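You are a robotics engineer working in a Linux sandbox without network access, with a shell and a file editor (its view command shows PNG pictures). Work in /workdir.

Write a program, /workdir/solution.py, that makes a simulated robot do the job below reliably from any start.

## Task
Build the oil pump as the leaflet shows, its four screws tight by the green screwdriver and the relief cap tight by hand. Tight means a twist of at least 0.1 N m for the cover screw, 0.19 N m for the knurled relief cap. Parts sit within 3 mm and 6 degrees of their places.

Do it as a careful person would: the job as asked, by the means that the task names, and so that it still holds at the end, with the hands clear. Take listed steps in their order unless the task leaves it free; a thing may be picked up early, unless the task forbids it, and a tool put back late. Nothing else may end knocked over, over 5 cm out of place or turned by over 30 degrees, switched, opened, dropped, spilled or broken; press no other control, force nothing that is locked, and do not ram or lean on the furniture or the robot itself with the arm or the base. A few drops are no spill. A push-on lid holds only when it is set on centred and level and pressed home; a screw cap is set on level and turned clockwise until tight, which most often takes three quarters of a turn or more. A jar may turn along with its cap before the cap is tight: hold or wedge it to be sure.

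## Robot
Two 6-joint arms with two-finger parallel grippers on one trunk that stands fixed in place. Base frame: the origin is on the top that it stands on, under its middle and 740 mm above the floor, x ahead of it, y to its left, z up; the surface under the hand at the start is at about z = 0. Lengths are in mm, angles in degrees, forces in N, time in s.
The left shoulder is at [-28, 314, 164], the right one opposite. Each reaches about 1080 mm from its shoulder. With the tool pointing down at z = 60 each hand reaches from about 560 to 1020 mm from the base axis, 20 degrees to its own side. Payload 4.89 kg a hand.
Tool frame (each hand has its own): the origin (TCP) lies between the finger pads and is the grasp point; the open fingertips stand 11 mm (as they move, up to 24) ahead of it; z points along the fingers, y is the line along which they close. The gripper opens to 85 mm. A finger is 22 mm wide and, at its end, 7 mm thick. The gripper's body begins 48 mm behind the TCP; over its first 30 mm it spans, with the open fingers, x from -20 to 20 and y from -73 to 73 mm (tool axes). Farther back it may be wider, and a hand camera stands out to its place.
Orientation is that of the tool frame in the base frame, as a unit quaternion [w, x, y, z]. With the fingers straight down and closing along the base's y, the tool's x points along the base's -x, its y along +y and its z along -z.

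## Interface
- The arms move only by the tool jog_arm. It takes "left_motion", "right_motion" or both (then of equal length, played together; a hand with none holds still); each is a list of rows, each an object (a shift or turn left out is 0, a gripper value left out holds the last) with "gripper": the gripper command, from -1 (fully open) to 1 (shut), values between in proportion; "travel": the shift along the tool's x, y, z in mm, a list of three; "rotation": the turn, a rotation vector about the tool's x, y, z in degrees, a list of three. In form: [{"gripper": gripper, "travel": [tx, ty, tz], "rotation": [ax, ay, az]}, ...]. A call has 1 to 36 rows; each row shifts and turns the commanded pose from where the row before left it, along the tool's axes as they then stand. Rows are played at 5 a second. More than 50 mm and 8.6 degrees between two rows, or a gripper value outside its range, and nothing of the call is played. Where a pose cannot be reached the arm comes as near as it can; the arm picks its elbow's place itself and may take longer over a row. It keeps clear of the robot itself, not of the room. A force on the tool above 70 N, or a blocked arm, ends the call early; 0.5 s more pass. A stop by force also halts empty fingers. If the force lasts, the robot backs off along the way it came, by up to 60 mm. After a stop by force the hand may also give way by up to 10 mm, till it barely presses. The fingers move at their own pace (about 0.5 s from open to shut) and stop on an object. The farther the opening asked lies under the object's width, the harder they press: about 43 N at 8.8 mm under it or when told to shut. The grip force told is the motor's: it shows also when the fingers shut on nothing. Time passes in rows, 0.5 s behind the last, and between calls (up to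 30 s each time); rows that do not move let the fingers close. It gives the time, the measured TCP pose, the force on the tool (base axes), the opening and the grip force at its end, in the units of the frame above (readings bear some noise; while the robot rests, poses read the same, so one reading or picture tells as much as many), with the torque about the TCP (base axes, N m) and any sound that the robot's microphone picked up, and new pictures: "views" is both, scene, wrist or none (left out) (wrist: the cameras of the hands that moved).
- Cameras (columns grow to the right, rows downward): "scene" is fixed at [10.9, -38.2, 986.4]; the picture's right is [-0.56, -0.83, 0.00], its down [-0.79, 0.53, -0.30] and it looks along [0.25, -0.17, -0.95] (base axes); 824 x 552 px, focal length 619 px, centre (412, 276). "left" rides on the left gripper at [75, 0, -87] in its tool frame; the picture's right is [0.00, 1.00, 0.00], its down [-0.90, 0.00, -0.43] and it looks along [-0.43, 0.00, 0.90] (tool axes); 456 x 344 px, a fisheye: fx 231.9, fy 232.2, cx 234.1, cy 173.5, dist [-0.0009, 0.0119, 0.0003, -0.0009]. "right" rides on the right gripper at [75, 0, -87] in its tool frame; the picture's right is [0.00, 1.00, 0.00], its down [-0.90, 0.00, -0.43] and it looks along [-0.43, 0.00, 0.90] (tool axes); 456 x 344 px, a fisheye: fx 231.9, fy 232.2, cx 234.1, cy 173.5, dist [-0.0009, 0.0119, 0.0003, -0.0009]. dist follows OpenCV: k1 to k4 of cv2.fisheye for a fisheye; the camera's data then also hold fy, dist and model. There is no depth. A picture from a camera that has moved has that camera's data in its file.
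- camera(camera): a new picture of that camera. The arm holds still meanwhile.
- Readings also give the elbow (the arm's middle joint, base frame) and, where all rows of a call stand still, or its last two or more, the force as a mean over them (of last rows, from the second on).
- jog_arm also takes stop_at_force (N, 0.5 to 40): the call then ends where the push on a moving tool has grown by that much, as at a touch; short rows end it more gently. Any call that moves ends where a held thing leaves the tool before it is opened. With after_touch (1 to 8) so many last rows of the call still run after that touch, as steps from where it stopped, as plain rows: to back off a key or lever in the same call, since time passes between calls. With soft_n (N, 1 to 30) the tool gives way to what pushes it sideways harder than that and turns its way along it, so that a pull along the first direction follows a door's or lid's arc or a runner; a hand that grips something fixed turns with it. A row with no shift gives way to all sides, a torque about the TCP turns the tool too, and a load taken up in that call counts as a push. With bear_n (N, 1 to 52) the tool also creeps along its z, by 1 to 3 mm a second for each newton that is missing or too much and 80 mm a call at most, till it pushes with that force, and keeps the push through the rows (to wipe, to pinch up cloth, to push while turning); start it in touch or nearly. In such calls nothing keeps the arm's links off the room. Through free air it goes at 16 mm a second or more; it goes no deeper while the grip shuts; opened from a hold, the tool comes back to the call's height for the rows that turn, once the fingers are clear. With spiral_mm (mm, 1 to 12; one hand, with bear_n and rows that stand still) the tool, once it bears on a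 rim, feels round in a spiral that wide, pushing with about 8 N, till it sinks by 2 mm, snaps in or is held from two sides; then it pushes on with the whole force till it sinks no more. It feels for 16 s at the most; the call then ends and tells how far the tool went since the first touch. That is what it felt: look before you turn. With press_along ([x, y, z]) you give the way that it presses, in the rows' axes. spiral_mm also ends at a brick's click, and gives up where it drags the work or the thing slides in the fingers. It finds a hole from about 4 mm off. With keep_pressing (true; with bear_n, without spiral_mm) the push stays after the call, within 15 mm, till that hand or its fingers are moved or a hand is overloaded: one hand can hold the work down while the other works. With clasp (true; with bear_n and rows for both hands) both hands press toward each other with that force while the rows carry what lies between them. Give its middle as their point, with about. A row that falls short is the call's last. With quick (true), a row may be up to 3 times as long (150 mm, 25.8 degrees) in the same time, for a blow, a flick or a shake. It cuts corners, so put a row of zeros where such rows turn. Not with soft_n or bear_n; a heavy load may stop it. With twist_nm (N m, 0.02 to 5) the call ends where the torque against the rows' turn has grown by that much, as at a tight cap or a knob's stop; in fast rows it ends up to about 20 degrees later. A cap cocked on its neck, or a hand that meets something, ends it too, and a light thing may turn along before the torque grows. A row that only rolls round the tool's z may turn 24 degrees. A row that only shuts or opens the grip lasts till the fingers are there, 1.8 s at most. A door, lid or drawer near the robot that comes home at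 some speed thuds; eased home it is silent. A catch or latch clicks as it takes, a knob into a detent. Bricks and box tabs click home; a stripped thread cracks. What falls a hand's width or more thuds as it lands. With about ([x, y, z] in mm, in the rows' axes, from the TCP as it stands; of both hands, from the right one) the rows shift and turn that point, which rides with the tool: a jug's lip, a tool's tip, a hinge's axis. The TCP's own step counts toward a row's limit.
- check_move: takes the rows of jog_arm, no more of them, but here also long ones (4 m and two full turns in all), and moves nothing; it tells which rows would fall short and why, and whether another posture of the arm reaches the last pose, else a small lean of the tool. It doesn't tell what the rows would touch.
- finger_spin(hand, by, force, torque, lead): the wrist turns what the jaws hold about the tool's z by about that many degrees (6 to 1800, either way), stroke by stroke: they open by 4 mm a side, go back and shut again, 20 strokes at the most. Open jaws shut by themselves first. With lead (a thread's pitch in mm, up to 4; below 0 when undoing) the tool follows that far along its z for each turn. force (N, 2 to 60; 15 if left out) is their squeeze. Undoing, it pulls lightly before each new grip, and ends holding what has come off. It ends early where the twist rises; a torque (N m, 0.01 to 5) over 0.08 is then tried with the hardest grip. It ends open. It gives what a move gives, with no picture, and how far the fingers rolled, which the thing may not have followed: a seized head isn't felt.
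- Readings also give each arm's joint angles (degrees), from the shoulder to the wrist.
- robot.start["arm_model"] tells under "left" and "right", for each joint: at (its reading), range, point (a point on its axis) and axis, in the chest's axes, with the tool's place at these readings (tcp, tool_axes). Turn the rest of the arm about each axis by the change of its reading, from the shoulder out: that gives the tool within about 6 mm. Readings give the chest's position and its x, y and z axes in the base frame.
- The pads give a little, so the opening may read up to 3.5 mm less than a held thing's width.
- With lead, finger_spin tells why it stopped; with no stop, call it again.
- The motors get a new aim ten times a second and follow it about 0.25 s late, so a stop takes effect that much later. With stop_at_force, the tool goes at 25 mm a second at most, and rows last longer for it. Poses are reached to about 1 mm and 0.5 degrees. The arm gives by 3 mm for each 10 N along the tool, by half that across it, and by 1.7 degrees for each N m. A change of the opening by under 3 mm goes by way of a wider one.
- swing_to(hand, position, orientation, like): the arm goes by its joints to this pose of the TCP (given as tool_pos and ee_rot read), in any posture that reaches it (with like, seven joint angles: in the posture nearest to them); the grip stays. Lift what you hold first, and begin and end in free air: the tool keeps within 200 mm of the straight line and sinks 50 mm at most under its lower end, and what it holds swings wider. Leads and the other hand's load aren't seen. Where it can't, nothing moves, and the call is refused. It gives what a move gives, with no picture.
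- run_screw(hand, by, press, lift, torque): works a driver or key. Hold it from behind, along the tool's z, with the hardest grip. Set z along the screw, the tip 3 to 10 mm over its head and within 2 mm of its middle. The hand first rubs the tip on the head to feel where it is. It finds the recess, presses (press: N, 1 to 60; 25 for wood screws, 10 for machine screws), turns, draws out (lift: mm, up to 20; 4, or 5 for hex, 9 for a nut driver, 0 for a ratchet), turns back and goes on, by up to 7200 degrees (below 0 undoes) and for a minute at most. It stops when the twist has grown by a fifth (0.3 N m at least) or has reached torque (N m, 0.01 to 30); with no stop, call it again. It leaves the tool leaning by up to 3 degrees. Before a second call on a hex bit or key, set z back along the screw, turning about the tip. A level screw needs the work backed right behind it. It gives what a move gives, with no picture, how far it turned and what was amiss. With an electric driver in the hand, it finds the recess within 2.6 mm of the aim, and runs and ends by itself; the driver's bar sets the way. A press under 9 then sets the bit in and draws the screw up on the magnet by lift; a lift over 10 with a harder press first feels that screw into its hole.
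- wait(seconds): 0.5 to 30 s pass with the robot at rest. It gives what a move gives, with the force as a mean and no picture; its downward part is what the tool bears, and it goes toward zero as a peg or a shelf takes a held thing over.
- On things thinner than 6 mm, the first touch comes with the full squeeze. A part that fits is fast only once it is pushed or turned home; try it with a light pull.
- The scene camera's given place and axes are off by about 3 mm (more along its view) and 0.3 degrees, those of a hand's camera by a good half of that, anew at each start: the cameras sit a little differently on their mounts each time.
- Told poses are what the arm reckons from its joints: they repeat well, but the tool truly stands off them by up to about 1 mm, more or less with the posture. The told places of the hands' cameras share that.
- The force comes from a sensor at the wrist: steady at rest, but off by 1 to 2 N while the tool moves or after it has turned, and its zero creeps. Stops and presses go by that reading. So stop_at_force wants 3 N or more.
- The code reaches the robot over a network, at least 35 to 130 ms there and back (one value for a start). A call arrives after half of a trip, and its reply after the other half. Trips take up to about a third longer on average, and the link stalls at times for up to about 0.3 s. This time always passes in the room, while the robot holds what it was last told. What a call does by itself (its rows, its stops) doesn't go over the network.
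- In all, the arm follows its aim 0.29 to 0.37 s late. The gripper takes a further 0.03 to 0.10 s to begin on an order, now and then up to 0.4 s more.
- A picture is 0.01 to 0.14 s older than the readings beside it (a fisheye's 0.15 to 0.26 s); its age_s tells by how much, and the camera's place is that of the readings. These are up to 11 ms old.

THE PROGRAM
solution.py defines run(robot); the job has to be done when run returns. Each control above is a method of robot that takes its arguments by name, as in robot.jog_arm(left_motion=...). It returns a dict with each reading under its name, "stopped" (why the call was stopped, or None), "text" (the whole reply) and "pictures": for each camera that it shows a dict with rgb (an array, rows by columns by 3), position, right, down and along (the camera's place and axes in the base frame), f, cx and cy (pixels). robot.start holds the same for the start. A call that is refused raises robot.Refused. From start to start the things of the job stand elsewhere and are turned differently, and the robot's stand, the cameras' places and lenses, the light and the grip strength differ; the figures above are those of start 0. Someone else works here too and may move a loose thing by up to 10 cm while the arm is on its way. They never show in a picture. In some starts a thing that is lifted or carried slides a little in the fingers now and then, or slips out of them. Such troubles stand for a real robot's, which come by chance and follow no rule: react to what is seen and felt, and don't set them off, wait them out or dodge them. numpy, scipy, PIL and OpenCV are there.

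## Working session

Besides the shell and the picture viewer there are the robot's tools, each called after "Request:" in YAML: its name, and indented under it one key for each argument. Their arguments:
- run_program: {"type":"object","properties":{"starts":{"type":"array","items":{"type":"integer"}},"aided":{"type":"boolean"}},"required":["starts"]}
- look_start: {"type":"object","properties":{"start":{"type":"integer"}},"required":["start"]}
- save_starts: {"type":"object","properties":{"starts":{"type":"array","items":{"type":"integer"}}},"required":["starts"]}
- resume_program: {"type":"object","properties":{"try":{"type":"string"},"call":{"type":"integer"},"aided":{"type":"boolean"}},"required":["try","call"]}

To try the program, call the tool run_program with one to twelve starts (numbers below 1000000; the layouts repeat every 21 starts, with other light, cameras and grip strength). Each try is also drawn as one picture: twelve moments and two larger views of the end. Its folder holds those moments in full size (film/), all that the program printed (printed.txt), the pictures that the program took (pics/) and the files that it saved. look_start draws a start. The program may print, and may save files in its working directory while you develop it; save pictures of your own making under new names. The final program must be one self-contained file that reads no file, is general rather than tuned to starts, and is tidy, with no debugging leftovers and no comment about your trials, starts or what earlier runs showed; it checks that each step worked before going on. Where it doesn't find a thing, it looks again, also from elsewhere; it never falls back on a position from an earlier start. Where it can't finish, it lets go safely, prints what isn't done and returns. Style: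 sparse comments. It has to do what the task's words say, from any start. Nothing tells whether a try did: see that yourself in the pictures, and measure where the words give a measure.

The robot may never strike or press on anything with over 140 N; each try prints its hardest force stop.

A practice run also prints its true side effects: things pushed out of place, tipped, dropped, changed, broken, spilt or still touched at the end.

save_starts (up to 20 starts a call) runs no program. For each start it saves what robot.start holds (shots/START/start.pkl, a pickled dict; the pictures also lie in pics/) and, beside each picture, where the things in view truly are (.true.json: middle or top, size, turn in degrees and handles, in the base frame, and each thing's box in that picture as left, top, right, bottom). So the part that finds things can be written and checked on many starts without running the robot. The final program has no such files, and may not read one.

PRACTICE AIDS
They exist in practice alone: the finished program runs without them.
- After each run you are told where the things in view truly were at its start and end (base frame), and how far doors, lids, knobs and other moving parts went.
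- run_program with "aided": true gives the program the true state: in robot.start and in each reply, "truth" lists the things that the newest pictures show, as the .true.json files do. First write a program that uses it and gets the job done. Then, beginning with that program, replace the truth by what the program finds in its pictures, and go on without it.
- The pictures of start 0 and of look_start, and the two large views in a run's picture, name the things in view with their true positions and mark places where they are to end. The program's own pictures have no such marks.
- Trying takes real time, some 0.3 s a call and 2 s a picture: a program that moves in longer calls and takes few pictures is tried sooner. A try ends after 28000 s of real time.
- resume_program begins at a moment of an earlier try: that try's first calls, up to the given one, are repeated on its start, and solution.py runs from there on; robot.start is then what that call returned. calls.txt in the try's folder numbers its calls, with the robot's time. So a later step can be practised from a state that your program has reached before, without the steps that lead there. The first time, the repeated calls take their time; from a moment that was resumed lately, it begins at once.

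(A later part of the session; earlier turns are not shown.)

```bash
cd /workdir; cat src/50_view.py src/52_edges.py src/55_look.py
```

```text
# ---------------------------------------------------------------- pictures

class View:
    """A picture with its camera's pose, and which of its pixels the robot leaves free."""

    def __init__(self, rig, picture, hand=None):
        self.hand = hand
        self.told = pose(picture["position"], np.column_stack([picture[k] for k in ("right", "down", "along")]))
        self.T = self.told @ rig.mount.get(hand, pose())
        self.focal = np.array([picture["f"], picture.get("fy", picture["f"])])
        self.centre = np.array([picture["cx"], picture["cy"]])
        self.dist = picture.get("dist")
        self.rgb = cv2.GaussianBlur(picture["rgb"], (0, 0), 0.6)
        self.shape = self.rgb.shape[:2]
        self.backdrop = None
        self.free = norm(self.pixels() - self.centre) < (1.02 * self.focal[0] if hand else 1e3)
        for side in HANDS:
            T, capsules = links(side, rig.q(side))
            balls = rig.hand_balls(side, load=None)
            if side == hand:
                balls = balls[balls[:, 2] > -90]
            arm = [[*p, r, 0] for a, b, r in capsules for p in np.linspace(a[0], b[0], int(norm(b - a)[0] / 25) + 2)]
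            balls[:, :3] = carry(T[0], balls[:, :3])
            self.free &= ~self.cover_balls(np.vstack([balls, arm]), 3.0)
            if rig.load[side]:
                hidden = np.zeros(self.shape, np.uint8)
                for outline in rims_of(rig.load[side][0].kind, 3.0):
                    self.paint(hidden, carry(T[0] @ rig.load[side][1], outline), 1)
                self.free &= hidden == 0

    @property
    def eye(self):
        return self.T[:3, 3]

    def pixels(self):
        return np.moveaxis(np.indices(self.shape, np.float32)[::-1], 0, -1)

    def project(self, points, T=None):
        T = self.T if T is None else T
        p = (points - T[:3, 3]) @ T[:3, :3]
        r = np.hypot(p[..., 0], p[..., 1]) + 1e-9
        off_axis = np.minimum(np.arctan2(r, p[..., 2]), 1.5)
        if self.dist is None:
            spread = np.tan(off_axis)
        else:
            spread = off_axis * np.polyval([*self.dist[::-1], 1], off_axis ** 2)
        return self.centre + self.focal * p[..., :2] * (spread / r)[..., None]

    def cast(self, points, level=0.0):
        """Where the lines of sight through points meet a level plane."""
        return self.eye + (points - self.eye) * (self.eye[2] - level) / np.maximum(self.eye[2] - points[..., 2:], 20)

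    def floor(self):
        """Where each pixel's line of sight meets the table."""
        flat = (self.pixels() - self.centre) / self.focal
        spread = norm(flat) + 1e-9
        off_axis = spread / np.polyval([*self.dist[::-1], 1], spread ** 2)
        rays = np.dstack([flat * (np.sin(off_axis) / spread)[..., None], np.cos(off_axis)]) @ self.T[:3, :3].T
        return self.eye + rays * self.eye[2] / np.maximum(-rays[..., 2:], 1e-3)

    def paint(self, image, points, value):
        """Fills the outline of a convex set of points."""
        points = points[angle(points - self.eye, self.T[:3, 2]) < 84]
        if len(points) > 2:
            cv2.fillConvexPoly(image, cv2.convexHull(np.int32(self.project(points) * 16)), value, shift=4)

    def sample(self, image, uv):
        flat = np.asarray(uv, np.float32).reshape(-1, 2)
        rows = np.resize(flat, (len(flat) // 1024 + 1, 1024, 2))
        values = cv2.remap(image, rows, None, cv2.INTER_LINEAR)
        return values.reshape(-1, *image.shape[2:])[:len(flat)].reshape(*uv.shape[:-1], *image.shape[2:])

    def cover_balls(self, balls, margin):
        mask = np.zeros(self.shape, np.uint8)
        to, radius = balls[:, :3] - self.eye, balls[:, 3] + margin
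        keep = (norm(to) > radius) & (angle(to, self.T[:3, 2]) < 100)
        to, half = unit(to[keep]), np.arcsin(radius[keep] / norm(to[keep]))[:, None, None]
        u = unit(np.cross(to, self.T[:3, 0] + 0.3 * self.T[:3, 1]))
        a = np.linspace(0, 2 * np.pi, 16, endpoint=False)[:, None]
        cone = np.cos(half) * to[:, None] + np.sin(half) * (np.cos(a) * u[:, None] + np.sin(a) * np.cross(to, u)[:, None])
        for outline in self.project(self.eye + cone):
            cv2.fillPoly(mask, [np.round(outline).astype(np.int32)], 1)
        return mask > 0


def lattice(low, high, step, z=0.0):
    x, y = (np.arange(a, b, step, dtype=float) for a, b in zip(low, high))
    return np.stack(np.broadcast_arrays(x[:, None], y, float(z)), -1)


def tints(rgb):
    """Brightness, red against green, and green against blue, on a log scale."""
    return np.log(rgb + np.float32(6)) @ np.array([[0.3, 1, 0], [0.5, -1, 1], [0.2, 0, -1]], np.float32)


def guess_station(views):
    """Where the red plate and the two racks stand on the green mat, and how plainly."""
    floor, stencil = lattice((0, -1100), (700, 600), 4, 10), lattice((-120, -340), (120.1, 280), 4, 3)
    plate, rack, rack2 = (Thing(k, pose()).distance(stencil) for k in ("base", "gear rack", "pin rack"))
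    fixed = np.minimum(plate, np.minimum(rack, rack2))
    ring = (plate < 0) & (Thing("base", pose()).distance(stencil + 15 * Z) > 4)
    band = (fixed > 4) & (fixed < 35)
    score = 0
    for view in views:
        tint = tints(view.rgb)
        green = (tint[..., 2] * 0.3 - tint[..., 1])[view.free & (tint[..., 0] > 3)]
        mat = np.median(tint[view.free & (tint[..., 0] > 3)][green > np.percentile(green, 85)], 0)
        tint = tint - mat
        is_mat = (tint[..., 1] < 0.11) & (np.abs(tint[..., 2]) < 0.2)
        is_red = (tint[..., 1] > 0.55) & (tint[..., 2] < 0.25)
        uv = view.project(floor)
        for mask, weights in ((2 * is_mat - 1, band - 1.0 * (fixed < 0)), (is_red, 5.0 * ring - 2 * band)):
            seen = view.sample((mask * view.free).astype(np.float32), uv)
            score = score + cv2.matchTemplate(seen, weights.astype(np.float32), cv2.TM_CCORR)
    i, j = np.unravel_index(score.argmax(), score.shape)
    rival = np.where(norm(np.moveaxis(np.indices(score.shape), 0, -1) - [i, j]) > 15, score, 0).max()
    return shift(*(floor[i, j] - stencil[0, 0])[:2]), score[i, j] - rival


# ---------------------------------------------------------------- fitting models to edges

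RAY_STEPS = np.array([1.5, 3, 5, 8, 12, 17, 23, 30, 38, 48, 60, 75])[:, None]
PROFILE = np.arange(-8, 8.1, 0.5)


def edges(thing, eye, others=()):
    """Points and directions of the edges that show from eye."""
    step = 1.2 + (thing.high - thing.low).max() / 70
    local = carry(inv(thing.T), eye)
    points, directions = [], []
    for solid in [*thing.solids, *HOLES.get(thing.kind, ())]:
        x, y, z, radius, _, half, corner = solid
        ring, normals = rim(solid, step)
        for level in {z - half, z + half}:
            points.append(ring + level * Z)
            directions.append(np.cross(Z, normals))
        to = (local - [x, y, 0]) * [1, 1, 0]
        if half and corner == radius < norm(to):
            for sign in (-1, 1):
                out = carry(turn(Z, sign * np.degrees(np.arccos(radius / norm(to)))), radius * unit(to))
                levels = np.arange(z - half + step / 2, z + half, step)[:, None]
                points.append(out + [x, y, 0] + levels * Z)
                directions.append(Z + 0 * levels)
    points, directions = carry(thing.T, np.vstack(points)), np.vstack(directions) @ thing.T[:3, :3].T
    rays = points[:, None] + RAY_STEPS * unit(eye - points)[:, None]
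    shown = thing.distance(rays).min(1) > -0.15
    for other in others:
        if other is not thing and other.distance(thing.middle) < thing.radius + 70:
            shown[shown] = other.distance(rays[shown]).min(1) > 0
    return points[shown], directions[shown]


def edge_offsets(view, points, directions, width):
    """Per edge point: its pixel and normal, the offset of the picture's edge along that, and its strength."""
    uv = view.project(points)
    along = view.project(points + 0.1 * directions) - uv
    normals = unit(along[:, ::-1] * [1, -1])
    profile = view.sample(view.rgb, uv[:, None] + PROFILE[:, None] * normals[:, None]).astype(np.float32)
    slope = norm((profile[:, 2:] - profile[:, :-2]) / (profile.mean(1, keepdims=True) + 25)) ** 2
    pull = slope * np.exp(-0.5 * (PROFILE[1:-1] / width) ** 2)
    total = pull.sum(1) + 1e-9
    offsets = pull @ PROFILE[1:-1] / total
    free = np.minimum(*(view.sample(view.free.view(np.uint8), uv + s * 2 * normals) for s in (-1, 1)))
    strength = total / width / (total / width + 0.04) * np.minimum(norm(along) / 0.1, 2) / 2
    return uv, normals, offsets, strength * free


def nudge(amounts):
    return pose(amounts[:3]) @ turn(amounts[3:])


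def edge_equations(view, thing, width, moves, others=()):
    """Weighted pixel offsets of the thing's edges, and how each of the small moves changes them."""
    points, directions = edges(thing, view.eye, others)
    if not len(points):
        return np.zeros((0, len(moves))), np.zeros(0)
    uv, normals, offsets, strength = edge_offsets(view, points, directions, width)
    weight = np.sqrt(strength / (1 + (offsets / (0.6 * width)) ** 2))
    slopes = np.stack([dot(view.project(carry(move, points)) - uv, normals) for move in moves], 1)
    return slopes * weight[:, None], offsets * weight


def solve(equations, spreads, drift):
    """The least-squares step; spreads is how far each unknown may stray, drift how far it has."""
    A, b = (np.concatenate(part) for part in zip(*equations))
    prior = 4.0 / np.square(spreads)
    return np.linalg.solve(A.T @ A + np.diag(prior), A.T @ b - prior * drift)


def calibrate(rig, views):
    """Fits the station's place and both camera mounts to the edges of the pump base."""
    steps = np.eye(6)
    spreads = np.array([30, 30, 0.5, 0.05, 0.05, 0.2] + [2, 2, 2, 0.25, 0.25, 0.25] * 2)
    rough, drift = rig.station, np.zeros(18)
    for width in (5, 5, 4, 4, 3, 3, 2, 2, 1.5, 1.5, 1.2, 1.2, 1, 1, 1, 1):
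        base, equations = Thing("base", rig.station), []
        for view in views:
            moves = [base.T @ nudge(s) @ inv(base.T) for s in steps]
            moves += [view.T @ inv(nudge(s * (view.hand == hand))) @ inv(view.T) for hand in HANDS for s in steps]
            equations.append(edge_equations(view, base, width, moves))
        drift += 1.4 * solve(equations, spreads, drift)
        rig.station = rough @ nudge(drift[:6])
        rig.mount = {hand: nudge(drift[6 * i + 6:6 * i + 12]) for i, hand in enumerate(HANDS)}
        for view in views:
            view.T = view.told @ rig.mount[view.hand]


def fit_edges(thing, views, spreads, others=(), frame=np.eye(4), widths=(2, 2, 1.5, 1.5, 1.2, 1.2, 1, 1)):
    """Moves the thing onto its edges; spreads says how far it may shift and turn about frame's axes."""
    rough, drift = thing.T, np.zeros(6)
    pivot = pose(thing.middle, frame[:3, :3])
    moves = [pivot @ nudge(step) @ inv(pivot) for step in np.eye(6)]
    for width in widths:
        drift += 1.4 * solve([edge_equations(v, thing, width, moves, others) for v in views], spreads, drift)
        thing.T = pivot @ nudge(drift) @ inv(pivot) @ rough
    return drift


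def support(thing, view, moves, others=()):
    """How plainly the view shows the thing's edges after each of the moves."""
    points, directions = edges(thing, view.eye, others)
    turns = moves[:, :3, :3].transpose(0, 2, 1)
    points = points @ turns + moves[:, None, :3, 3]
    uv = view.project(points)
    along = view.project(points + 0.1 * directions @ turns) - uv
    weight = np.minimum(norm(along) / 0.1, 2) * view.sample(view.free.view(np.uint8), uv)
    contrasts = []
    for step in (1.3 * unit(along[..., ::-1] * [1, -1]), 1.3 * unit(along)):
        a, b = (view.sample(view.rgb, uv + s * step).astype(np.float32) for s in (-1, 1))
        change = norm((a - b) / ((a + b) / 2 + 25))
        contrasts.append(change / (change + 0.2))
    return ((contrasts[0] - contrasts[1]) * weight).sum(1) / (weight.sum(1) + 10)


# ---------------------------------------------------------------- looking

SIGHT = carry(turn(Y, 7), GAZE)
LOOK_TURNS = np.array([turn(Z, yaw) @ DOWN @ turn(Y, pitch) @ turn(X, lean) for yaw in range(0, 360, 30)
                       for pitch, lean in ((0, 0), (-15, 0), (15, 0), (-30, 0), (0, -25), (0, 25), (15, -40), (15, 40))])


def snap(rig, hand):
    rig.read(rig.robot.wait(seconds=0.5))
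    return View(rig, rig.robot.camera(camera=hand)["pictures"][hand], hand)


def sees(view, point, reach):
    around = view.project(point + 14 * np.vstack([np.eye(3), -np.eye(3)]))
    to = view.eye - point
    return norm(to) < reach and angle(to, Z) < 52 and view.sample(view.free.astype(np.float32), around).min() > 0.9


def novelty(directions, known):
    """By how many degrees each direction differs from the nearest known one."""
    return angle(directions[:, None], np.array([-Z, *known])).min(1)


def look(rig, point, distance, known=(), hands=HANDS):
    """A picture of point from a side that is not yet known, or None."""
    tools = LOOK_TURNS.copy()
    backs = -tools[:, :3, :3] @ SIGHT
    tools[:, :3, 3] = point + distance * backs - tools[:, :3, :3] @ CAMERA
    sight = point + np.linspace(0.2, 0.85, 9)[:, None] * distance * backs[:, None]
    fresh = novelty(backs, known)
    usable = (fresh > 17) & (rig.room_distance(sight).min(1) > 8) & (height(tools, gripper_balls(85)) > CRUISE)
    options = []
    for rank, hand in enumerate(hands):
        q = joints(hand, tools)
        good = usable & (spare_room(rig, hand, [(tools, rig.hand_balls(hand))]) > 8)
        for i in np.flatnonzero(good):
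            capsules = links(hand, q[i])[1] + links(OTHER[hand], rig.q(OTHER[hand]))[1][:2]
            if capsule_distance(sight[i][None], capsules).min() > 15:
                travel = norm((q[i] - rig.q(hand)) * SWEEP)
                slant = abs(angle(backs[i], Z) - 28)
                options.append((min(fresh[i], 45) - 0.08 * travel - 0.6 * slant - 22 * rank, hand, tools[i]))
    for _, hand, T in sorted(options, key=lambda option: -option[0])[:3]:
        try:
            if rig.load[hand] is None and rig.opening[hand] < 85:
                rig.go(hand, T)
                if rig.clearance(hand, rig.q(hand), gripper_balls(85))[0] > 5:
                    rig.set_opening(hand, 85)
            else:
                rig.go(hand, T)
            return snap(rig, hand)
        except Setback:
            continue
    return None


def look_round(rig, point, distance, count, views=(), hands=HANDS):
    """Adds to views until count of them show point from different sides."""
    views, known = list(views), []
    for view in views:
        if sees(view, point, 1.45 * distance) and novelty((view.eye - point)[None], known)[0] > 22:
            known.append(view.eye - point)
    while len(known) < count:
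        view = look(rig, point, distance, known, hands) or look(rig, point, 1.35 * distance, known, hands)
        if view is None:
            break
        views.append(view)
        known.append(view.eye - point)
    return views


def survey_views(rig):
    views = []
    for i, y in enumerate(np.linspace(-345, 290, 7)):
        for x in np.linspace(-190, 190, 4)[::1 - i % 2 * 2]:
            point = carry(rig.station, [x, y, 20])
            if min(norm((point - SHOULDER * m)[:2]) for m in MIRROR.values()) > 95 and norm(point[:2]) > 75:
                views = look_round(rig, point, 255, 3, views)
    return views
```

```bash
cd /workdir; cat src/53_find.py
```

```text
# ---------------------------------------------------------------- finding parts by their outlines

# Mean and spread of the tints of each surface, taken against those of the mat.
PAINTS = {
    "bright": ((0.55, 0.14, -0.16), (0.45, 0.06, 0.06)), "mirror": ((-0.4, 0.12, -0.06), (0.5, 0.07, 0.08)),
    "black": ((-1.5, 0.12, -0.12), (0.5, 0.1, 0.11)), "sheen": ((-0.7, 0.22, -0.12), (0.4, 0.06, 0.07)),
    "brass": ((0.2, 0.21, 0.08), (0.45, 0.07, 0.1)), "gold": ((-0.2, 0.53, 0.87), (0.6, 0.15, 0.28)),
    "gleam": ((0.6, 0.24, 0.3), (0.4, 0.13, 0.28)), "blue": ((-0.3, -0.38, -0.65), (0.7, 0.16, 0.2)),
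    "green": ((0.1, -0.28, 0.38), (0.35, 0.11, 0.12)),
}
STEEL, DARK, BRONZE = ("bright", "mirror"), ("black", "sheen"), ("gold", "gleam")
LOOKS = {
    "dowel": [STEEL], "housing": [("blue",)], "drive": [STEEL] * 3, "idler": [STEEL, DARK, STEEL],
    "cover": [("bright",)], "bush": [BRONZE] * 2, "screw": [("brass",)] * 2, "piston": [STEEL],
    "spring": [("gold",)], "cap": [BRONZE], "driver": [DARK, STEEL, ("green",), DARK, ("green",)],
}
COUNTS = dict.fromkeys(LOOKS, 1) | {"dowel": 2, "bush": 2, "screw": 4}
MAT, LINE, PLATE, RACK, BLOCK = range(1, 6)
FACES = {("base", 0): BLOCK, ("base", 1): PLATE, ("gear rack", 0): RACK, ("pin rack", 0): RACK}
MARKS = {"base": [slab(7.5, 43, 7, 7, -41, corner=0)],
         "gear rack": [rod(4, 16, 17, 44, 120), rod(4, 16, 17, -64, 240)],
         "pin rack": [rod(4, 12, 13, 39, -299), rod(4, 12, 13, -59, -161)]}
LEAN = turn(Y, 26.8)
SOCKETS = [("dowel", (-40, -173 - 38 * i, 4)) for i in range(2)] + [("screw", (20, -173 - 38 * i, 4)) for i in range(4)]


def density(tint, mean, spread):
    spread = np.float32(spread)
    return np.exp(-0.5 * np.square((tint - np.float32(mean)) / spread) @ np.ones(3, np.float32)) / spread.prod(-1)


def fixed(rig):
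    return [t for t in rig.things if t.built or t.kind not in LOOKS]


def loose(rig):
    held = [load[0] for load in rig.load.values() if load]
    return [t for t in rig.things if t.kind in LOOKS and not t.built and t not in held]


def ground_labels(rig, view):
    """Which fixed surface each pixel would show with no part in the way; 0 where that is not known."""
    x, y, _ = np.moveaxis(carry(inv(rig.station), view.floor()), -1, 0)
    labels = np.select([(np.abs(x + 10) > 290) | (y < -377) | (y > 480), np.abs(y - 300) > 8.5, np.abs(y - 300) < 3.5],
                       [0, MAT, LINE]).astype(np.uint8)
    solids = [(solid[2] + solid[5], FACES.get((thing.kind, i), 0), thing.T, solid) for thing in fixed(rig)
              for i, solid in enumerate([*thing.solids, *HOLES.get(thing.kind, ()), *MARKS.get(thing.kind, ())])]
    for _, label, T, solid in sorted(solids, key=lambda s: s[0] + s[2][2, 3] - 0.1 * bool(s[1])):
        rims = ends(solid, 1 + max(solid[3:5]) / 6, 2.5)
        view.paint(labels, carry(T, np.linspace(*rims, int(solid[5] / 25) + 2).reshape(-1, 3)), 0)
        if label:
            view.paint(labels, carry(T, ends(solid, 6, -2.0)[1]), label)
    return labels * view.free


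def local_mean(tint, where, spread):
    """The tint of a surface as it varies across the picture, leaving out whatever lies on it."""
    small, where = tint[1::3, 1::3], where[1::3, 1::3]
    mean = np.broadcast_to(np.median(small[where], 0), small.shape)
    for blur, slack in ((13, 1.7), (4.5, 1.3)):
        weight = np.float32(where & (norm((small - mean) / spread) < slack))[..., None]
        sums = cv2.GaussianBlur(np.dstack([(small - mean) * weight, weight]), (0, 0), blur)
        mean = mean + sums[..., :3] / (sums[..., 3:] + 0.01)
    return cv2.resize(mean, tint.shape[1::-1])


def read_backdrop(rig, view):
    """Per pixel: the tints against the mat, how well the fixed surface explains them, and if that is known."""
    labels, tint = ground_labels(rig, view), tints(view.rgb)
    if np.count_nonzero(labels == MAT) < 400:
        return np.zeros((*view.shape, 5), np.float32)
    mat = local_mean(tint, labels == MAT, (0.7, 0.07, 0.12))
    noise = np.sqrt(1 + np.square(30 * np.exp(-tint[..., :1])) * np.float32([0, 1, 1]))
    change, known = tint - mat, labels == MAT
    for label, spread in ((LINE, (1, 3, 6)), (PLATE, (1.5, 4, 1.3)), (RACK, (1, 1, 1)), (BLOCK, (1, 1, 1))):
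        where = labels == label
        if where[1::3, 1::3].sum() > 15:
            own = local_mean(tint, where, np.multiply(spread, (0.35, 0.07, 0.12)))
            change[where], noise[where] = (tint - own)[where], noise[where] * spread
            known |= where
    fit = density(change, 0, noise * (0.1, 0.027, 0.03))
    fit += 0.4 * density(change, (-0.45, 0.01, 0), noise * (0.4, 0.04, 0.05))
    return np.dstack([tint - mat, np.log(fit + 1e-3) * view.free, known]).astype(np.float32)


def shadow(image, view, outlines, origin, cell, values=itertools.repeat(1)):
    """Draws solids as the view casts them on the level of origin; image rows go along x."""
    for points, value in zip(outlines, values):
        spots = (view.cast(points, origin[2]) - origin)[:, 1::-1] / cell
        cv2.fillConvexPoly(image, cv2.convexHull(np.int32(spots * 16)), value, shift=4)


@functools.cache
def rims_of(kind, grow=0.0):
    return [ends(solid, max(solid[3:5]) / 2.5, grow).reshape(-1, 3) for solid in SHAPES[kind]]


def evidence(rig, view, plane, others, looks=(None,)):
    """Over a lattice: where the view tells anything, then per look how much it speaks for a new part (-1 to 1)."""
    if view.backdrop is None:
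        view.backdrop = read_backdrop(rig, view)
    values = view.sample(view.backdrop, view.project(plane))
    tint, ground = values[..., :3], np.exp(values[..., 3])
    taken = np.zeros(ground.shape, np.uint8)
    for other in others:
        outlines = [carry(other.T, r) for r in rims_of(other.kind, 1.0)]
        shadow(taken, view, outlines, plane[0, 0], plane[1, 0, 0] - plane[0, 0, 0])
    known = np.float32((ground > 60) | ((values[..., 4] > 0.99) & (taken == 0)))
    if looks[0] is None:
        odds = [25 / ground]
    else:
        fits = {name: density(tint, *paint) for name, paint in PAINTS.items()}
        rival = ground / 3 + 0.06 * sum(fits.values()) + 1
        odds = [(np.max([fits[name] for name in look], 0) + 1) / rival for look in looks]
    return np.array([known] + [np.clip(np.log(o) / 2.3, -1, 1) * known for o in odds], np.float32)


def sharpness(view, points):
    """Pixels per square millimetre of a level plane at points."""
    to = view.eye - points
    return (view.focal[0] / norm(to)) ** 2 * np.clip(unit(to)[..., 2], 0, 1)


def best_views(views, point, count=6):
    """The sharpest views of point, from different sides as far as possible."""
    ring = point + 12 * np.vstack([np.eye(3), -np.eye(3)])
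    worth = np.array([sharpness(v, point) * v.sample(v.free.view(np.uint8), v.project(ring)).mean() ** 2 for v in views])
    sides, chosen = np.array([v.eye - point for v in views]), []
    while len(chosen) < count and worth.max() > 0.12:
        chosen.append(views[worth.argmax()])
        worth = worth * np.minimum(angle(sides, sides[worth.argmax()]) / 25, 1)
    return chosen


def match(rig, views, kind, centre, reach, turns, levels, others):
    """The part's best pose near centre; turns are its attitudes and levels the heights of its lowest point."""
    part = Thing(kind, pose())
    middle, cell = part.middle, max(part.radius / (26 if reach < 10 else 16), 0.9)
    looks = list(dict.fromkeys(LOOKS[kind]))
    holes = [ends(hole, 6)[1] for hole in HOLES.get(kind, ()) if hole[3] > 8]
    rims = [r - middle for r in rims_of(kind, -0.5 * cell) + holes]
    marks = np.array([looks.index(look) + 1 for look in LOOKS[kind]] + [0] * len(holes))
    rests = -((np.vstack(rims_of(kind)) - middle) @ turns[:, 2, :3].T).min(0)
    steps = np.arange(-int(reach / cell), int(reach / cell) + 1) * cell
    spots = np.stack(np.meshgrid(centre[0] + steps, centre[1] + steps, levels, indexing="ij"), -1).reshape(-1, 3)
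    half = reach + 1.35 * part.radius + 14
    plane = lattice(centre[:2] - half, centre[:2] + half, cell, centre[2])
    maps = []
    for view in views:
        layers = evidence(rig, view, plane, others, looks)
        layers[1:] -= 0.08 * (1 - layers[0])
        maps.append(layers * np.float32(np.minimum(sharpness(view, plane), 1.5) * cell ** 2))

    def total(k, places, area=False):
        result, anchor = 0, places.mean(0)
        outlines = [anchor + carry(turns[k], r) for r in rims]
        for view, layers in zip(views, maps):
            seen = view.cast(anchor, centre[2])
            size = int(np.abs(view.cast(np.vstack(outlines), centre[2]) - seen).max() / cell) + 1
            order = np.argsort([r[0, 2] * dot(turns[k][:3, 2], view.eye - anchor) for r in rims])
            stencil = np.zeros((2 * size + 1,) * 2, np.uint8)
            shadow(stencil, view, [outlines[i] for i in order], seen - size * cell * (X + Y), cell, marks[order].tolist())
            sums = sum(cv2.filter2D(layers[0 if area else i], -1, np.float32(stencil == i), borderType=cv2.BORDER_CONSTANT)
                       for i in range(1, len(layers)))
            result = result + view.sample(sums, (view.cast(places, centre[2]) - plane[0, 0])[:, 1::-1] / cell)
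        return result

    scores = np.array([total(k, spots + rest * Z) for k, rest in enumerate(rests)])
    k, i = np.unravel_index(scores.argmax(), scores.shape)
    place = spots[i] + rests[k] * Z
    part.T = pose(place) @ turns[k] @ pose(-middle)
    part.score = float(scores[k, i])
    part.quality = part.score / (total(k, place[None], True)[0] + 30)
    return part


def attitudes(kind):
    """Groups of attitudes in which a part may rest; the first is the usual one."""
    if kind in PLATES:
        return [np.array([turn(Z, yaw) for yaw in range(0, 180, 10)])]
    if kind == "driver":
        return [np.array([turn(Z, yaw) @ turn(Y, 86.5) for yaw in range(0, 360, 8)])]
    tilts = {"drive": (41, 69.5, 90, 108), "idler": (41, 70, 90, 120.5), "bush": (72, 90), "screw": (86,)}
    yaws = range(0, 360 if kind in tilts else 180, 20)
    groups = [[pose()]] + [[turn(Z, yaw) @ turn(Y, tilt) for yaw in yaws] for tilt in tilts.get(kind, (90,))]
    return [np.array(group) for group in groups + [[DOWN]] * (kind in ("bush", "screw"))]


def lowest(thing):
    return carry(thing.T, np.vstack(rims_of(thing.kind)))[:, 2].min()


def upright(part):
    return angle(part.axis, Z) < 3


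def support_levels(rig, point, reach):
    """Heights on which a part near point may rest."""
    solids = [(t.T, s) for t in rig.things if t.built or t.kind in MARKS for s in t.solids if min(s[3:5]) > 8]
    return sorted({0} | {round(T[2, 3] + s[2] + s[5]) for T, s in solids
                         if (np.abs(carry(inv(T), point) - s[:3])[:2] < s[3:5] + reach).all()})


def polish(rig, views, part, others):
    """Betters a rough match by a finer search and then by the part's edges."""
    level, R = lowest(part), pose(R=part.T[:3, :3])
    turns, levels, spreads = [R], [level], [3, 3, 0.01, 0.01, 0.01, 0.01]
    if part.kind in (*PLATES, "driver"):
        turns, spreads[5] = [turn(Z, yaw) @ R for yaw in range(-6, 7, 2)], 3
    elif not upright(part):
        turns, spreads[5] = [turn(Z, yaw) @ R for yaw in range(-12, 13, 3)], 2
        if min(t.distance(carry(part.T, part.skin(4))).min() for t in others + fixed(rig)) < 2:
            turns = [T @ turn(Y, lean) for T in turns for lean in (-12, -6, 0, 6, 12)]
            levels, spreads = np.unique(np.clip(level + np.arange(-4, 5, 2.0), 0, None)), [2, 2, 1, 2, 2, 2]
    part = match(rig, views, part.kind, part.middle, 6, np.array(turns), levels, others)
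    fit_edges(part, views, spreads, others + fixed(rig))
    part.found = rig.now["time"]
    return part


def identify(rig, views, seed, area, others):
    """The part that best explains a blob of that area at seed, or None."""
    def worth(part):
        return part.score * max(part.quality, 0) ** 0.3 * (1 if upright(part) else 0.93)

    patch = lattice(seed[:2] - 6, seed[:2] + 6.1, 1.5, seed[2])
    found = []
    for kind, looks in LOOKS.items():
        hints = [np.maximum(evidence(rig, v, patch, others, looks)[1:].max(0), 0).mean() for v in views]
        model = Thing(kind, pose())
        if np.mean(hints) > 0.08 and area > 0.2 * model.volume ** (2 / 3):
            levels = support_levels(rig, seed, model.radius / 2)
            for turns in attitudes(kind):
                part = match(rig, views, kind, seed, 0.8 * model.radius + 5, turns, levels, others)
                if part.distance(seed) < 12 and part.quality > 0.15:
                    found.append(part)
    found = sorted(found, key=worth, reverse=True)[:4]
    return max((polish(rig, views, p, others) for p in found if worth(p) > 0.75 * worth(found[0])), key=worth, default=None)


def seeds(rig, views, low, high, others):
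    """Points at which most views show something not yet explained, and the area of it; the largest first."""
    maps, planes = [], [lattice(low, high, 2.0, z) for z in (9, 20, 32, 43)]
    for plane in planes:
        sums = np.zeros((2, *plane.shape[:2]), np.float32)
        for view in views:
            sharp = np.minimum(sharpness(view, plane), 1)
            rows, columns = (np.flatnonzero((sharp > 0.25).any(axis)) for axis in (1, 0))
            if len(rows) > 1 and len(columns) > 1:
                window = np.s_[rows[0]:rows[-1] + 1, columns[0]:columns[-1] + 1]
                sums[:, window[0], window[1]] += evidence(rig, view, plane[window], others) * sharp[window]
        maps.append(cv2.GaussianBlur(sums[1] / (sums[0] + 0.25), (0, 0), 0.8))
    best = np.max(maps, 0)
    blobs = ndimage.label(best > 0.3)[0]
    areas = 4 * np.bincount(blobs.ravel())
    bulk = cv2.GaussianBlur(np.maximum(best, 0), (0, 0), 3) * (best > 0.4)
    peaks = np.argwhere((bulk == ndimage.maximum_filter(bulk, 7)) & (bulk > 0))
    level = np.argmax([cv2.GaussianBlur(m, (0, 0), 2) for m in maps], 0)
    return [(planes[level[i, j]][i, j], areas[blobs[i, j]]) for i, j in sorted(peaks, key=lambda p: -bulk[tuple(p)])]


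def place_leaflet(rig, views):
    """The leaflet's pose, from where the mat is hidden."""
    stencil = np.pad(np.full((12, 210), -1, np.float32), ((12, 0), (15, 15)), constant_values=1)
    plane = carry(rig.station, lattice((130, -370), (300, 330), 2.0))
    seen = np.max([-evidence(rig, v, plane, ())[1] * (sharpness(v, plane) > 0.15) for v in views], 0)
    options = []
    for yaw in range(-10, 11):
        turned = cv2.warpAffine(stencil, cv2.getRotationMatrix2D((119.5, 11.5), yaw, 1) + [[0, 0, 0], [0, 0, 22]], (240, 68))
        score = cv2.matchTemplate(np.pad(np.maximum(seen, 0) - np.float32(0.5), ((22, 22), (0, 0))), turned, cv2.TM_CCORR)
        i, j = np.unravel_index(score.argmax(), score.shape)
        options.append((score[i, j], pose(plane[i + 12, j + 120]) @ turn(Z, yaw) @ LEAN))
    return max(options, key=lambda option: option[0])[1]


def sunken(rig, part):
    """Whether the part would lie partly inside something fixed."""
    return min(t.distance(carry(part.T, part.skin(4))).min() for t in fixed(rig)) < -2.5


def discover(rig, views, low, high):
    """Adds the parts that the views show between two corners and that are not yet known."""
    for kind, place in SOCKETS:
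        part = Thing(kind, rig.station @ pose(place))
        near = best_views(views, part.middle)
        inside = (low < part.middle[:2]).all() and (part.middle[:2] < high).all()
        if inside and len(near) > 1 and all(t.distance(part.middle) > 3 for t in loose(rig)):
            part = match(rig, near, kind, part.middle, 1, pose()[None], [part.T[2, 3]], loose(rig))
            if part.quality > -0.2:
                rig.things.append(polish(rig, near, part, loose(rig)))
    for _ in range(2):
        count = len(rig.things)
        for seed, area in seeds(rig, views, low, high, loose(rig)):
            near, others = best_views(views, seed), [t for t in loose(rig) if t.distance(seed) < 170]
            patch = lattice(seed[:2] - 2, seed[:2] + 2.1, 1.0, seed[2])
            known, odds = sum((evidence(rig, v, patch, others).mean((1, 2)) for v in near), np.zeros(2))
            part = identify(rig, near, seed, area, others) if known > 1.3 and odds > 0.35 * known else None
            if part and part.quality > 0.22 and not sunken(rig, part):
                rig.things.append(part)
        if len(rig.things) == count:
            break
```

```bash
cd /workdir; cat src/60_handle.py src/65_fit.py
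```

```text
# ---------------------------------------------------------------- keeping track of the parts

MAT_CORNERS = np.array([(-290.0, -385), (290, 420)])


def missing(rig, kind):
    return sum(t.kind == kind for t in rig.things) < COUNTS[kind]


def survey(rig):
    """Looks over the whole mat and finds the loose parts afresh."""
    views = survey_views(rig)
    leaflet = next(t for t in rig.things if t.kind == "leaflet")
    leaflet.T = place_leaflet(rig, views)
    for view in views:
        view.backdrop = None
    stale = loose(rig)
    rig.things = [t for t in rig.things if t not in stale]
    discover(rig, views, *(MAT_CORNERS + rig.station[:2, 3]))


def search(rig, point, reach):
    """Finds afresh whatever lies within reach of point."""
    low, high = MAT_CORNERS + rig.station[:2, 3]
    centre, views = np.r_[point[:2], 20], []
    offsets = [(0, 0, 0)] if reach < 70 else [(x, y, 0) for x, y in ((1, 1), (1, -1), (-1, -1), (-1, 1))]
    for spot in centre + 0.5 * reach * np.array(offsets):
        spot[:2] = np.clip(spot[:2], low + 40, high - 40)
        views = look_round(rig, spot, 180 + 0.5 * reach, 3, views)
    stale = [t for t in loose(rig) if np.abs(t.middle - centre)[:2].max() < reach]
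    rig.things = [t for t in rig.things if t not in stale]
    discover(rig, views, np.maximum(centre[:2] - reach - 5, low), np.minimum(centre[:2] + reach + 5, high))


def recover(rig, part, point, reaches=(45, 130)):
    """Looks in widening circles for a part that is not where it should be."""
    rig.things = [t for t in rig.things if t is not part]
    for reach in reaches:
        search(rig, point, reach)
        if not missing(rig, part.kind):
            return
    survey(rig)


def known(rig, kind):
    """The loose parts of a kind; if none is known, they are looked for."""
    if not any(t.kind == kind for t in loose(rig)):
        survey(rig)
    parts = [t for t in loose(rig) if t.kind == kind]
    if not parts:
        raise Setback(f"no {kind} is to be seen")
    return parts


def still_there(rig, view, part):
    """Whether the view shows the part where it was; if so, its place is bettered."""
    others = [t for t in loose(rig) if t is not part]
    seen = match(rig, [view], part.kind, part.middle, 2.5, pose(R=part.T[:3, :3])[None], [lowest(part)], others)
    if seen.quality < 0.3 * part.quality - 0.1:
        return False
    yaw = 0.01 if upright(part) and part.kind not in PLATES else 1
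    fit_edges(part, [view], [0.7, 0.7, 0.01, 0.01, 0.01, yaw], others + fixed(rig))
    return True


# ---------------------------------------------------------------- taking and putting

def withdraw(rig, hand, back=35):
    """Takes an empty hand out along its fingers, and a full one straight up."""
    balls, T = rig.hand_balls(hand), rig.aim[hand]
    if height(T, balls) < 100:
        out = T if rig.load[hand] else T @ shift(z=-back)
        rig.line(hand, out, 12)
        rig.glide(hand, raised(out, balls), 15)


def sink(rig, hand, T, step, force=6):
    """A guarded move to T that makes up for how far the tool stands beside its aim."""
    off = (rig.aim[hand] - rig.tool(hand))[:3, 3] * [1, 1, 0]
    touch = rig.line(hand, pose(off) @ T, step, stop_at_force=force)["stopped"]
    if not touch and not rig.reached(hand, T, 5):
        rig.shun(hand, joints(hand, T)[0])
        raise Setback("the arm holds back")
    return touch


def holding(rig, hand):
    return rig.gap(hand) > 3.0


def carried(rig, hand):
    """The hand's load, at the place where it is now."""
    part, held = rig.load[hand]
    part.T = rig.tool(hand) @ held
    return part


def grasp(rig, hand, part, grip, width):
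    """Shuts the fingers on the part, which they bring into their middle plane."""
    rig.set_opening(hand, 0)
    if not width - 4.5 < rig.gap(hand) < width + 3:
        raise Setback(f"the fingers did not shut on the {part.kind}")
    off = inv(rig.tool(hand)) @ part.T @ grip
    rig.load[hand] = part, shift(off[0, 3], 0, off[2, 3]) @ turn(Y, rotvec(off)[1]) @ inv(grip)


def take(rig, move):
    hand, part = move.hand, move.part
    pick = part.T @ move.hold @ move.grip
    rig.flops.append((hand, pick))
    rig.set_opening(hand, min(rig.opening[hand], move.opening))
    rig.go(hand, raised(pick @ shift(z=-35), gripper_balls(move.opening)), [pick @ shift(z=-35), pick], [part])
    rig.set_opening(hand, move.opening)
    if not still_there(rig, snap(rig, hand), part) and rig.now["time"] > part.found + 30:
        rig.flops.pop()
        recover(rig, part, part.middle)
        raise Setback(f"the {part.kind} is not where it was")
    part.T = part.T @ move.hold
    pick = part.T @ move.grip
    try:
        if sink(rig, hand, pick @ shift(z=-35), 10, 8) or sink(rig, hand, pick, 4, 8):
            raise Setback(f"the fingers met something beside the {part.kind}")
        grasp(rig, hand, part, move.grip, move.width)
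    except Setback:
        rig.set_opening(hand, move.opening)
        withdraw(rig, hand)
        recover(rig, part, part.middle)
        raise
    withdraw(rig, hand)
    rig.flops.pop()


def release(rig, hand, width):
    rig.line(hand, rig.tool(hand), 2)
    carried(rig, hand)
    rig.load[hand] = None
    rig.set_opening(hand, width + 7)
    withdraw(rig, hand)


def fingers(rig, hand):
    tip, y = fingertip(rig.gap(hand)), rig.gap(hand) / 2
    return Thing("fingers", rig.tool(hand), [slab(11, 4, tip - 40, tip, 0, side * (y + 4), 0) for side in (-1, 1)]
                 + [slab(20, 70, -90, tip - 40 - 22), *(slab(14, 14, -60, tip - 38, 0, s * (y + 17)) for s in (-1, 1))])


def unmasked(view):
    view = copy.copy(view)
    view.free = np.ones(view.shape, bool)
    return view


def hover(rig, hand, goal):
    """Carries the load to above goal; gives a picture from there."""
    T = goal @ inv(rig.load[hand][1])
    rig.go(hand, raised(T, rig.hand_balls(hand), 100), [T], [t for t in rig.things if t.built or t.kind == "base"])
    view = snap(rig, hand)
    if not holding(rig, hand):
        raise Setback("the load has slipped out")
    part = carried(rig, hand)
    if part.kind != "driver":
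        fit_edges(part, [unmasked(view)], [0.7, 0.2, 0.3, 0.1, 0.2, 0.1], [fingers(rig, hand)], rig.tool(hand))
        rig.load[hand] = part, inv(rig.tool(hand)) @ part.T
    return view


def set_down(rig, hand, goal):
    hover(rig, hand, goal)
    part, held = rig.load[hand]
    T = goal @ inv(held)
    if not sink(rig, hand, shift(z=12) @ T, 5):
        sink(rig, hand, shift(z=-4) @ T, 1.0, 4)
    if not holding(rig, hand):
        raise Setback("the load has slipped out")
    release(rig, hand, rig.gap(hand))
    recover(rig, part, part.middle, (max(45, 0.6 * part.radius), 130))


def free_spots(rig, part):
    """Places on the mat with room round them, apart from each other, the nearest and roomiest first."""
    spots = carry(rig.station, lattice((-190, -300), (150, 260), 20, 12).reshape(-1, 3))
    room = np.min([t.distance(spots) for t in rig.things if t is not part], 0) - part.high[:2].max()
    feet = np.min([norm((spots - SHOULDER * m)[:, :2]) for m in MIRROR.values()], 0) - 110
    cost = norm(spots - part.middle) / 300 + 25 / np.clip(room, 1, 80) + 100 * ((room < 25) | (feet < 60))
    cost += 60 / np.clip(np.minimum(rig.room_distance(spots + 188 * Z, reach=200), feet), 10, 200)
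    chosen = []
    for i in np.argsort(cost):
        if cost[i] < 50 and all(norm(spots[i] - spots[j]) > 50 for j in chosen):
            chosen.append(i)
    return [(cost[i], pose(spots[i] * [1, 1, 0])) for i in chosen]


def resting(part, spot, attitude):
    """The part's pose with its middle over spot, lying on the mat in that attitude."""
    model = Thing(part.kind, pose(R=attitude[:3, :3]))
    return spot @ shift(*-model.middle[:2], -lowest(model)) @ model.T


def plan_standing(rig, part, goals):
    """A move that stands the part on a free spot from which it can be taken to goals."""
    spots, was = [], part.T
    for cost, T in free_spots(rig, part)[:14]:
        part.T = T
        onward = len(spots) < 5 and plan_move(rig, part, goals, 5.1)
        if onward:
            spots.append((cost + onward.cost, T))
    part.T = was
    return plan_move(rig, part, spots) if spots else None


def regrasp_costs(rig, part, places):
    """What the surest grasp would cost with the part at each of the places."""
    costs = np.full(len(places), 10.0)
    for cost, width, group in itertools.takewhile(lambda group: group[0] < 7, grips(part.kind)):
        for hand, grip in itertools.product(HANDS, group):
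            picks = (places[:, None] @ spins(part.kind, 90) @ grip).reshape(-1, 4, 4)
            rows = from_above(picks, True)
            rows = rows[costs[rows * len(places) // len(picks)] > cost]
            if len(rows):
                costs[rows[access(rig, hand, picks[rows], width, width + 9, part) > 1.2] * len(places) // len(picks)] = cost
    return costs


def plan_laying(rig, part, distance=60):
    """A move that gets the part out into the open, that far away at least, standing or lying."""
    lying = attitudes(part.kind)[3:] if part.kind in GEARS else attitudes(part.kind)[1:2]
    poses = [(0, pose())] + [(1 + 5 * i, T) for i, group in enumerate(lying) for T in group[::2]]
    spots = sorted(free_spots(rig, part), key=lambda spot: norm((spot[1][:3, 3] - part.middle)[:2]) < distance)
    tolls, places = zip(*[(cost + toll, resting(part, spot, T)) for cost, spot in spots[:3] for toll, T in poses])
    return plan_move(rig, part, list(zip(tolls + regrasp_costs(rig, part, np.array(places)), places)), step=5)


def plan_clearing(rig, part):
    """A move that takes a neighbour out of the way."""
    near = [t for t in loose(rig) if t is not part and t.kind in HOLDS and t.distance(part.middle) < 80]
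    for other in sorted(near, key=lambda t: t.distance(part.middle))[:3]:
        move = plan_laying(rig, other, 170)
        if move:
            return move
    return None


def put_aside(rig, hand):
    """Sets the load down on the mat in the attitude in which it is held, or upright."""
    part, held = carried(rig, hand), rig.load[hand][1]
    width = rig.gap(hand)
    for attitude in (pose(), part.T):
        turns = np.array([turn(Z, a) @ resting(part, pose(), attitude) for a in range(0, 360, 15)])
        targets = np.vstack([T @ turns for _, T in free_spots(rig, part)[:12]])
        good = np.flatnonzero(access(rig, hand, targets @ inv(held), width, width + 7, part) > 0.3)
        if len(good):
            return set_down(rig, hand, targets[good[0]])
    raise Setback(f"no room to put the {part.kind} down")


def tidy_up(rig):
    """After a setback: sets down any part in the hands, and looks for whatever has fallen."""
    fallen = []
    for hand in HANDS:
        if rig.load[hand] and not holding(rig, hand):
            fallen.append(carried(rig, hand))
            rig.load[hand] = None
            rig.things = [t for t in rig.things if t not in fallen]
        withdraw(rig, hand)
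        if rig.load[hand] and rig.load[hand][0].kind != "driver":
            put_aside(rig, hand)
    for part in fallen:
        recover(rig, part, part.middle, (130,))


# ---------------------------------------------------------------- fitting parts

# Where a part belongs; the height of its foot when it may first touch; at which heights it may be let go.
Seat = collections.namedtuple("Seat", "kind x y z entry releases")
PUMP = ([Seat("dowel", 0, y, 16.5, 28, [16.5]) for y in (45, -45)]
        + [Seat("housing", 0, 0, 28, 57.5, [28]), Seat("drive", 0, 16, 17.5, 35, [17.5]),
           Seat("idler", 0, -16, 17.5, 35, [17.5]), Seat("cover", 0, 0, 46, 84.5, [46]),
           Seat("bush", 0, 16, 47, 84.5, [47]), Seat("bush", 0, -16, 47, 68.5, [47])]
        + [Seat("screw", x, y, 27.3, 58, [28, 33]) for x, y in SCREW_SEATS])
VALVE = [Seat("piston", 0, -92, 22, 52, [43, 47.5]), Seat("spring", 0, -92, 44, 52, [44, 47.5]),
         Seat("cap", 0, -92, 44.5, 55, [44.5])]


def sight_station(rig, view):
    """The station's pose as this view shows it."""
    built = [t for t in rig.things if t.built]
    mark = Thing("base", rig.station)
    fit_edges(mark, [view], [1, 1, 0.01, 0.01, 0.01, 0.01], built)
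    return mark.T


def about(point, degrees):
    return pose(point) @ turn(Z, degrees) @ pose(-point)


def bear(rig, hand, force, twist=0.0, rows=5, **options):
    """Presses down, turning the load to and fro about its axis by twist."""
    T = rig.aim[hand]
    swings = np.sin(np.linspace(0, 2 * np.pi, 21)[1:]) * twist
    poses = [about(carried(rig, hand).middle, a) @ T for a in swings] if twist else [T] * rows
    return rig.play(hand, poses, bear_n=force, press_along=(-T[2, :3]).tolist(), **options)


def push_home(rig, hand, seat, goal):
    """Lowers the load into its seat, feeling for the way in wherever it catches."""
    T, level = goal @ inv(rig.load[hand][1]), goal[2, 3] - rig.station[2, 3]
    above, beyond = seat.entry - level, 2.0 * (level < seat.z + 1.5)

    def short():
        return rig.tool(hand)[2, 3] - T[2, 3]

    caught = sink(rig, hand, shift(z=above + 9) @ T, 5) or sink(rig, hand, shift(z=above + 3) @ T, 1.5)
    remedies, meshings = [], [12, -24] * (seat.kind == "idler")
    for _ in range(16):
        if not caught:
            sink(rig, hand, shift(z=-beyond) @ T, 1.2)
        before = short()
        # A part that has slid in the fingers bottoms a little early.
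        if before < np.clip(above - 3, 1.5, 6) or not holding(rig, hand):
            astray = norm((carried(rig, hand).T - goal)[:2, 3]) > (6 if seat.kind == "screw" else 3.2)
            return holding(rig, hand) and not astray
        if meshings and before > above - 4:
            rig.glide(hand, shift(z=above + 4) @ T, 3)
            T = about(goal[:3, 3], meshings.pop(0)) @ T
            rig.glide(hand, shift(z=above + 4) @ T, 3)
            caught = False
            continue
        twists = [{"twist": 18}] * (seat.kind == "idler") + [{"twist": 1.5}] * (seat.kind in PLATES)
        remedies = remedies or [{}, *twists, {"spiral_mm": 3}, {"spiral_mm": 6}, None]
        remedy = remedies.pop(0)
        if remedy is None:
            break
        bear(rig, hand, 11, **remedy)
        caught = short() > before - 3
        if not caught:
            remedies = []
            if "spiral_mm" in remedy:
                T = pose([*rig.tool(hand)[:2, 3], T[2, 3]], rig.tool(hand)[:3, :3])
    return False


def reach_over(rig, part, opening, level, hands=HANDS, leans=(0,)):
    """Brings an empty hand over the part; gives it and its pose with the lowest edge of the fingers at level."""
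    yaws = (90, 270) if part.kind in PLATES else range(0, 360, 15)
    balls = gripper_balls(opening)
    for lean, hand in itertools.product(leans, hands):
        tips = turn(Y, lean) @ DOWN @ shift(x=11 * np.sign(lean) * (abs(lean) > 5), z=-fingertip(opening))
        tools = np.array([pose([*part.T[:2, 3], level]) @ turn(Z, yaw) @ tips for yaw in yaws])
        spare = spare_room(rig, hand, [(tools, balls), (shift(z=40) @ tools, balls)], [part])
        cost = norm((joints(hand, tools) - rig.q(hand)) * SWEEP) - 5 * np.minimum(spare, 8)
        T = tools[np.where(spare > 0.5, cost, np.inf).argmin()]
        if spare.max() > 0.5 and rig.way_for(hand, [T], [part]):
            rig.go(hand, raised(T, balls, max(level, part.T[2, 3] + part.length) + 16), [T], [part])
            rig.set_opening(hand, opening)
            return hand, T
    raise Setback(f"the hand cannot get over the {part.kind}")


def stands_proud(rig, part, hands=HANDS):
    """Feels by how much the top of a built part stands above where it should, after pressing it home."""
    opening = max(2 * part.solids[-1, 3] - 9, 0)
    hand, T = reach_over(rig, part, opening, part.T[2, 3] + part.length, hands, (0, 8, -8, 16, -16, 26, -26))
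    sink(rig, hand, shift(z=-5) @ T, 1.5, 4)
    if rig.tool(hand)[2, 3] > T[2, 3] + 1.2:
        bear(rig, hand, 18, rows=8)
    proud = rig.tool(hand)[2, 3] - T[2, 3]
    withdraw(rig, hand, 15)
    return proud


def next_move(rig, seat):
    """A move toward filling the seat, and whether it ends there."""
    room = Thing("room", rig.station, [slab(29, 54, 29, 100), rod(16, 44, 100, y=-92)])
    intruders = [t for t in loose(rig) if t.kind in HOLDS and room.distance(carry(t.T, t.skin(4))).min() < 3]
    clearing = cheapest(plan_laying(rig, part) for part in intruders)
    if clearing:
        return clearing, False
    goals = [(1.5 * i, rig.station @ shift(seat.x, seat.y, z)) for i, z in enumerate(seat.releases)]
    parts = known(rig, seat.kind)
    move = cheapest(plan_move(rig, part, goals, 10) for part in parts)
    # Pressed home in a grip from the side, a part may swivel between the pads.
    doubt = 4 * (move is not None and angle(move.grip[:3, 2], -Z) > 40 and seat.kind in GEARS)
    if move and move.cost + doubt < 6:
        return move, True
    detour = cheapest(plan_standing(rig, part, goals) for part in parts)
    if move and not (detour and detour.cost < move.cost + doubt + 1):
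        return move, True
    detour = detour or cheapest(plan_laying(rig, p) for p in parts) or cheapest(plan_clearing(rig, p) for p in parts)
    if not detour:
        survey(rig)
        raise Setback(f"the {seat.kind} cannot be reached")
    return detour, False


def install(rig, seat):
    """Finds a part for the seat and builds it in, or brings it a step nearer to that."""
    move, direct = next_move(rig, seat)
    hand, part = move.hand, move.part
    take(rig, move)
    if not direct:
        set_down(rig, hand, move.goal)
        return False
    view = hover(rig, hand, move.goal)
    if not push_home(rig, hand, seat, sight_station(rig, view) @ inv(rig.station) @ move.goal):
        raise Setback(f"the {seat.kind} does not go in")
    release(rig, hand, move.width)
    part.T, part.built = rig.station @ shift(seat.x, seat.y, seat.z), True
    # The piston is out of the fingers' reach; the spring's height vouches for it.
    proud = 0 if seat.kind == "piston" else stands_proud(rig, part, (hand, OTHER[hand]))
    if abs(proud) > 2.8:
        part.T, part.built, part.found = shift(z=proud) @ part.T, False, np.inf
        if proud < 0:
            recover(rig, part, part.middle, (130,))
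        raise Setback(f"the {seat.kind} is not in its seat")
    return True


def tighten_cap(rig):
    cap = next(t for t in rig.things if t.kind == "cap" and t.built)
    hand, T = reach_over(rig, cap, 42, cap.T[2, 3] + 21, leans=(0, 1, -1, 2, -2, 3, -3))
    if sink(rig, hand, T, 3):
        raise Setback("the fingers do not get round the cap")
    for _ in range(5):
        reply = rig.work(hand, rig.robot.finger_spin(hand=hand, by=720, force=25, torque=0.35, lead=1.5))
        if reply["stopped"]:
            break
    withdraw(rig, hand)
    cap.T = rig.station @ shift(VALVE[-1].x, VALVE[-1].y, VALVE[-1].z - 4.2)
    return "twist" in (reply["stopped"] or "") and stands_proud(rig, cap) < 1.5
```

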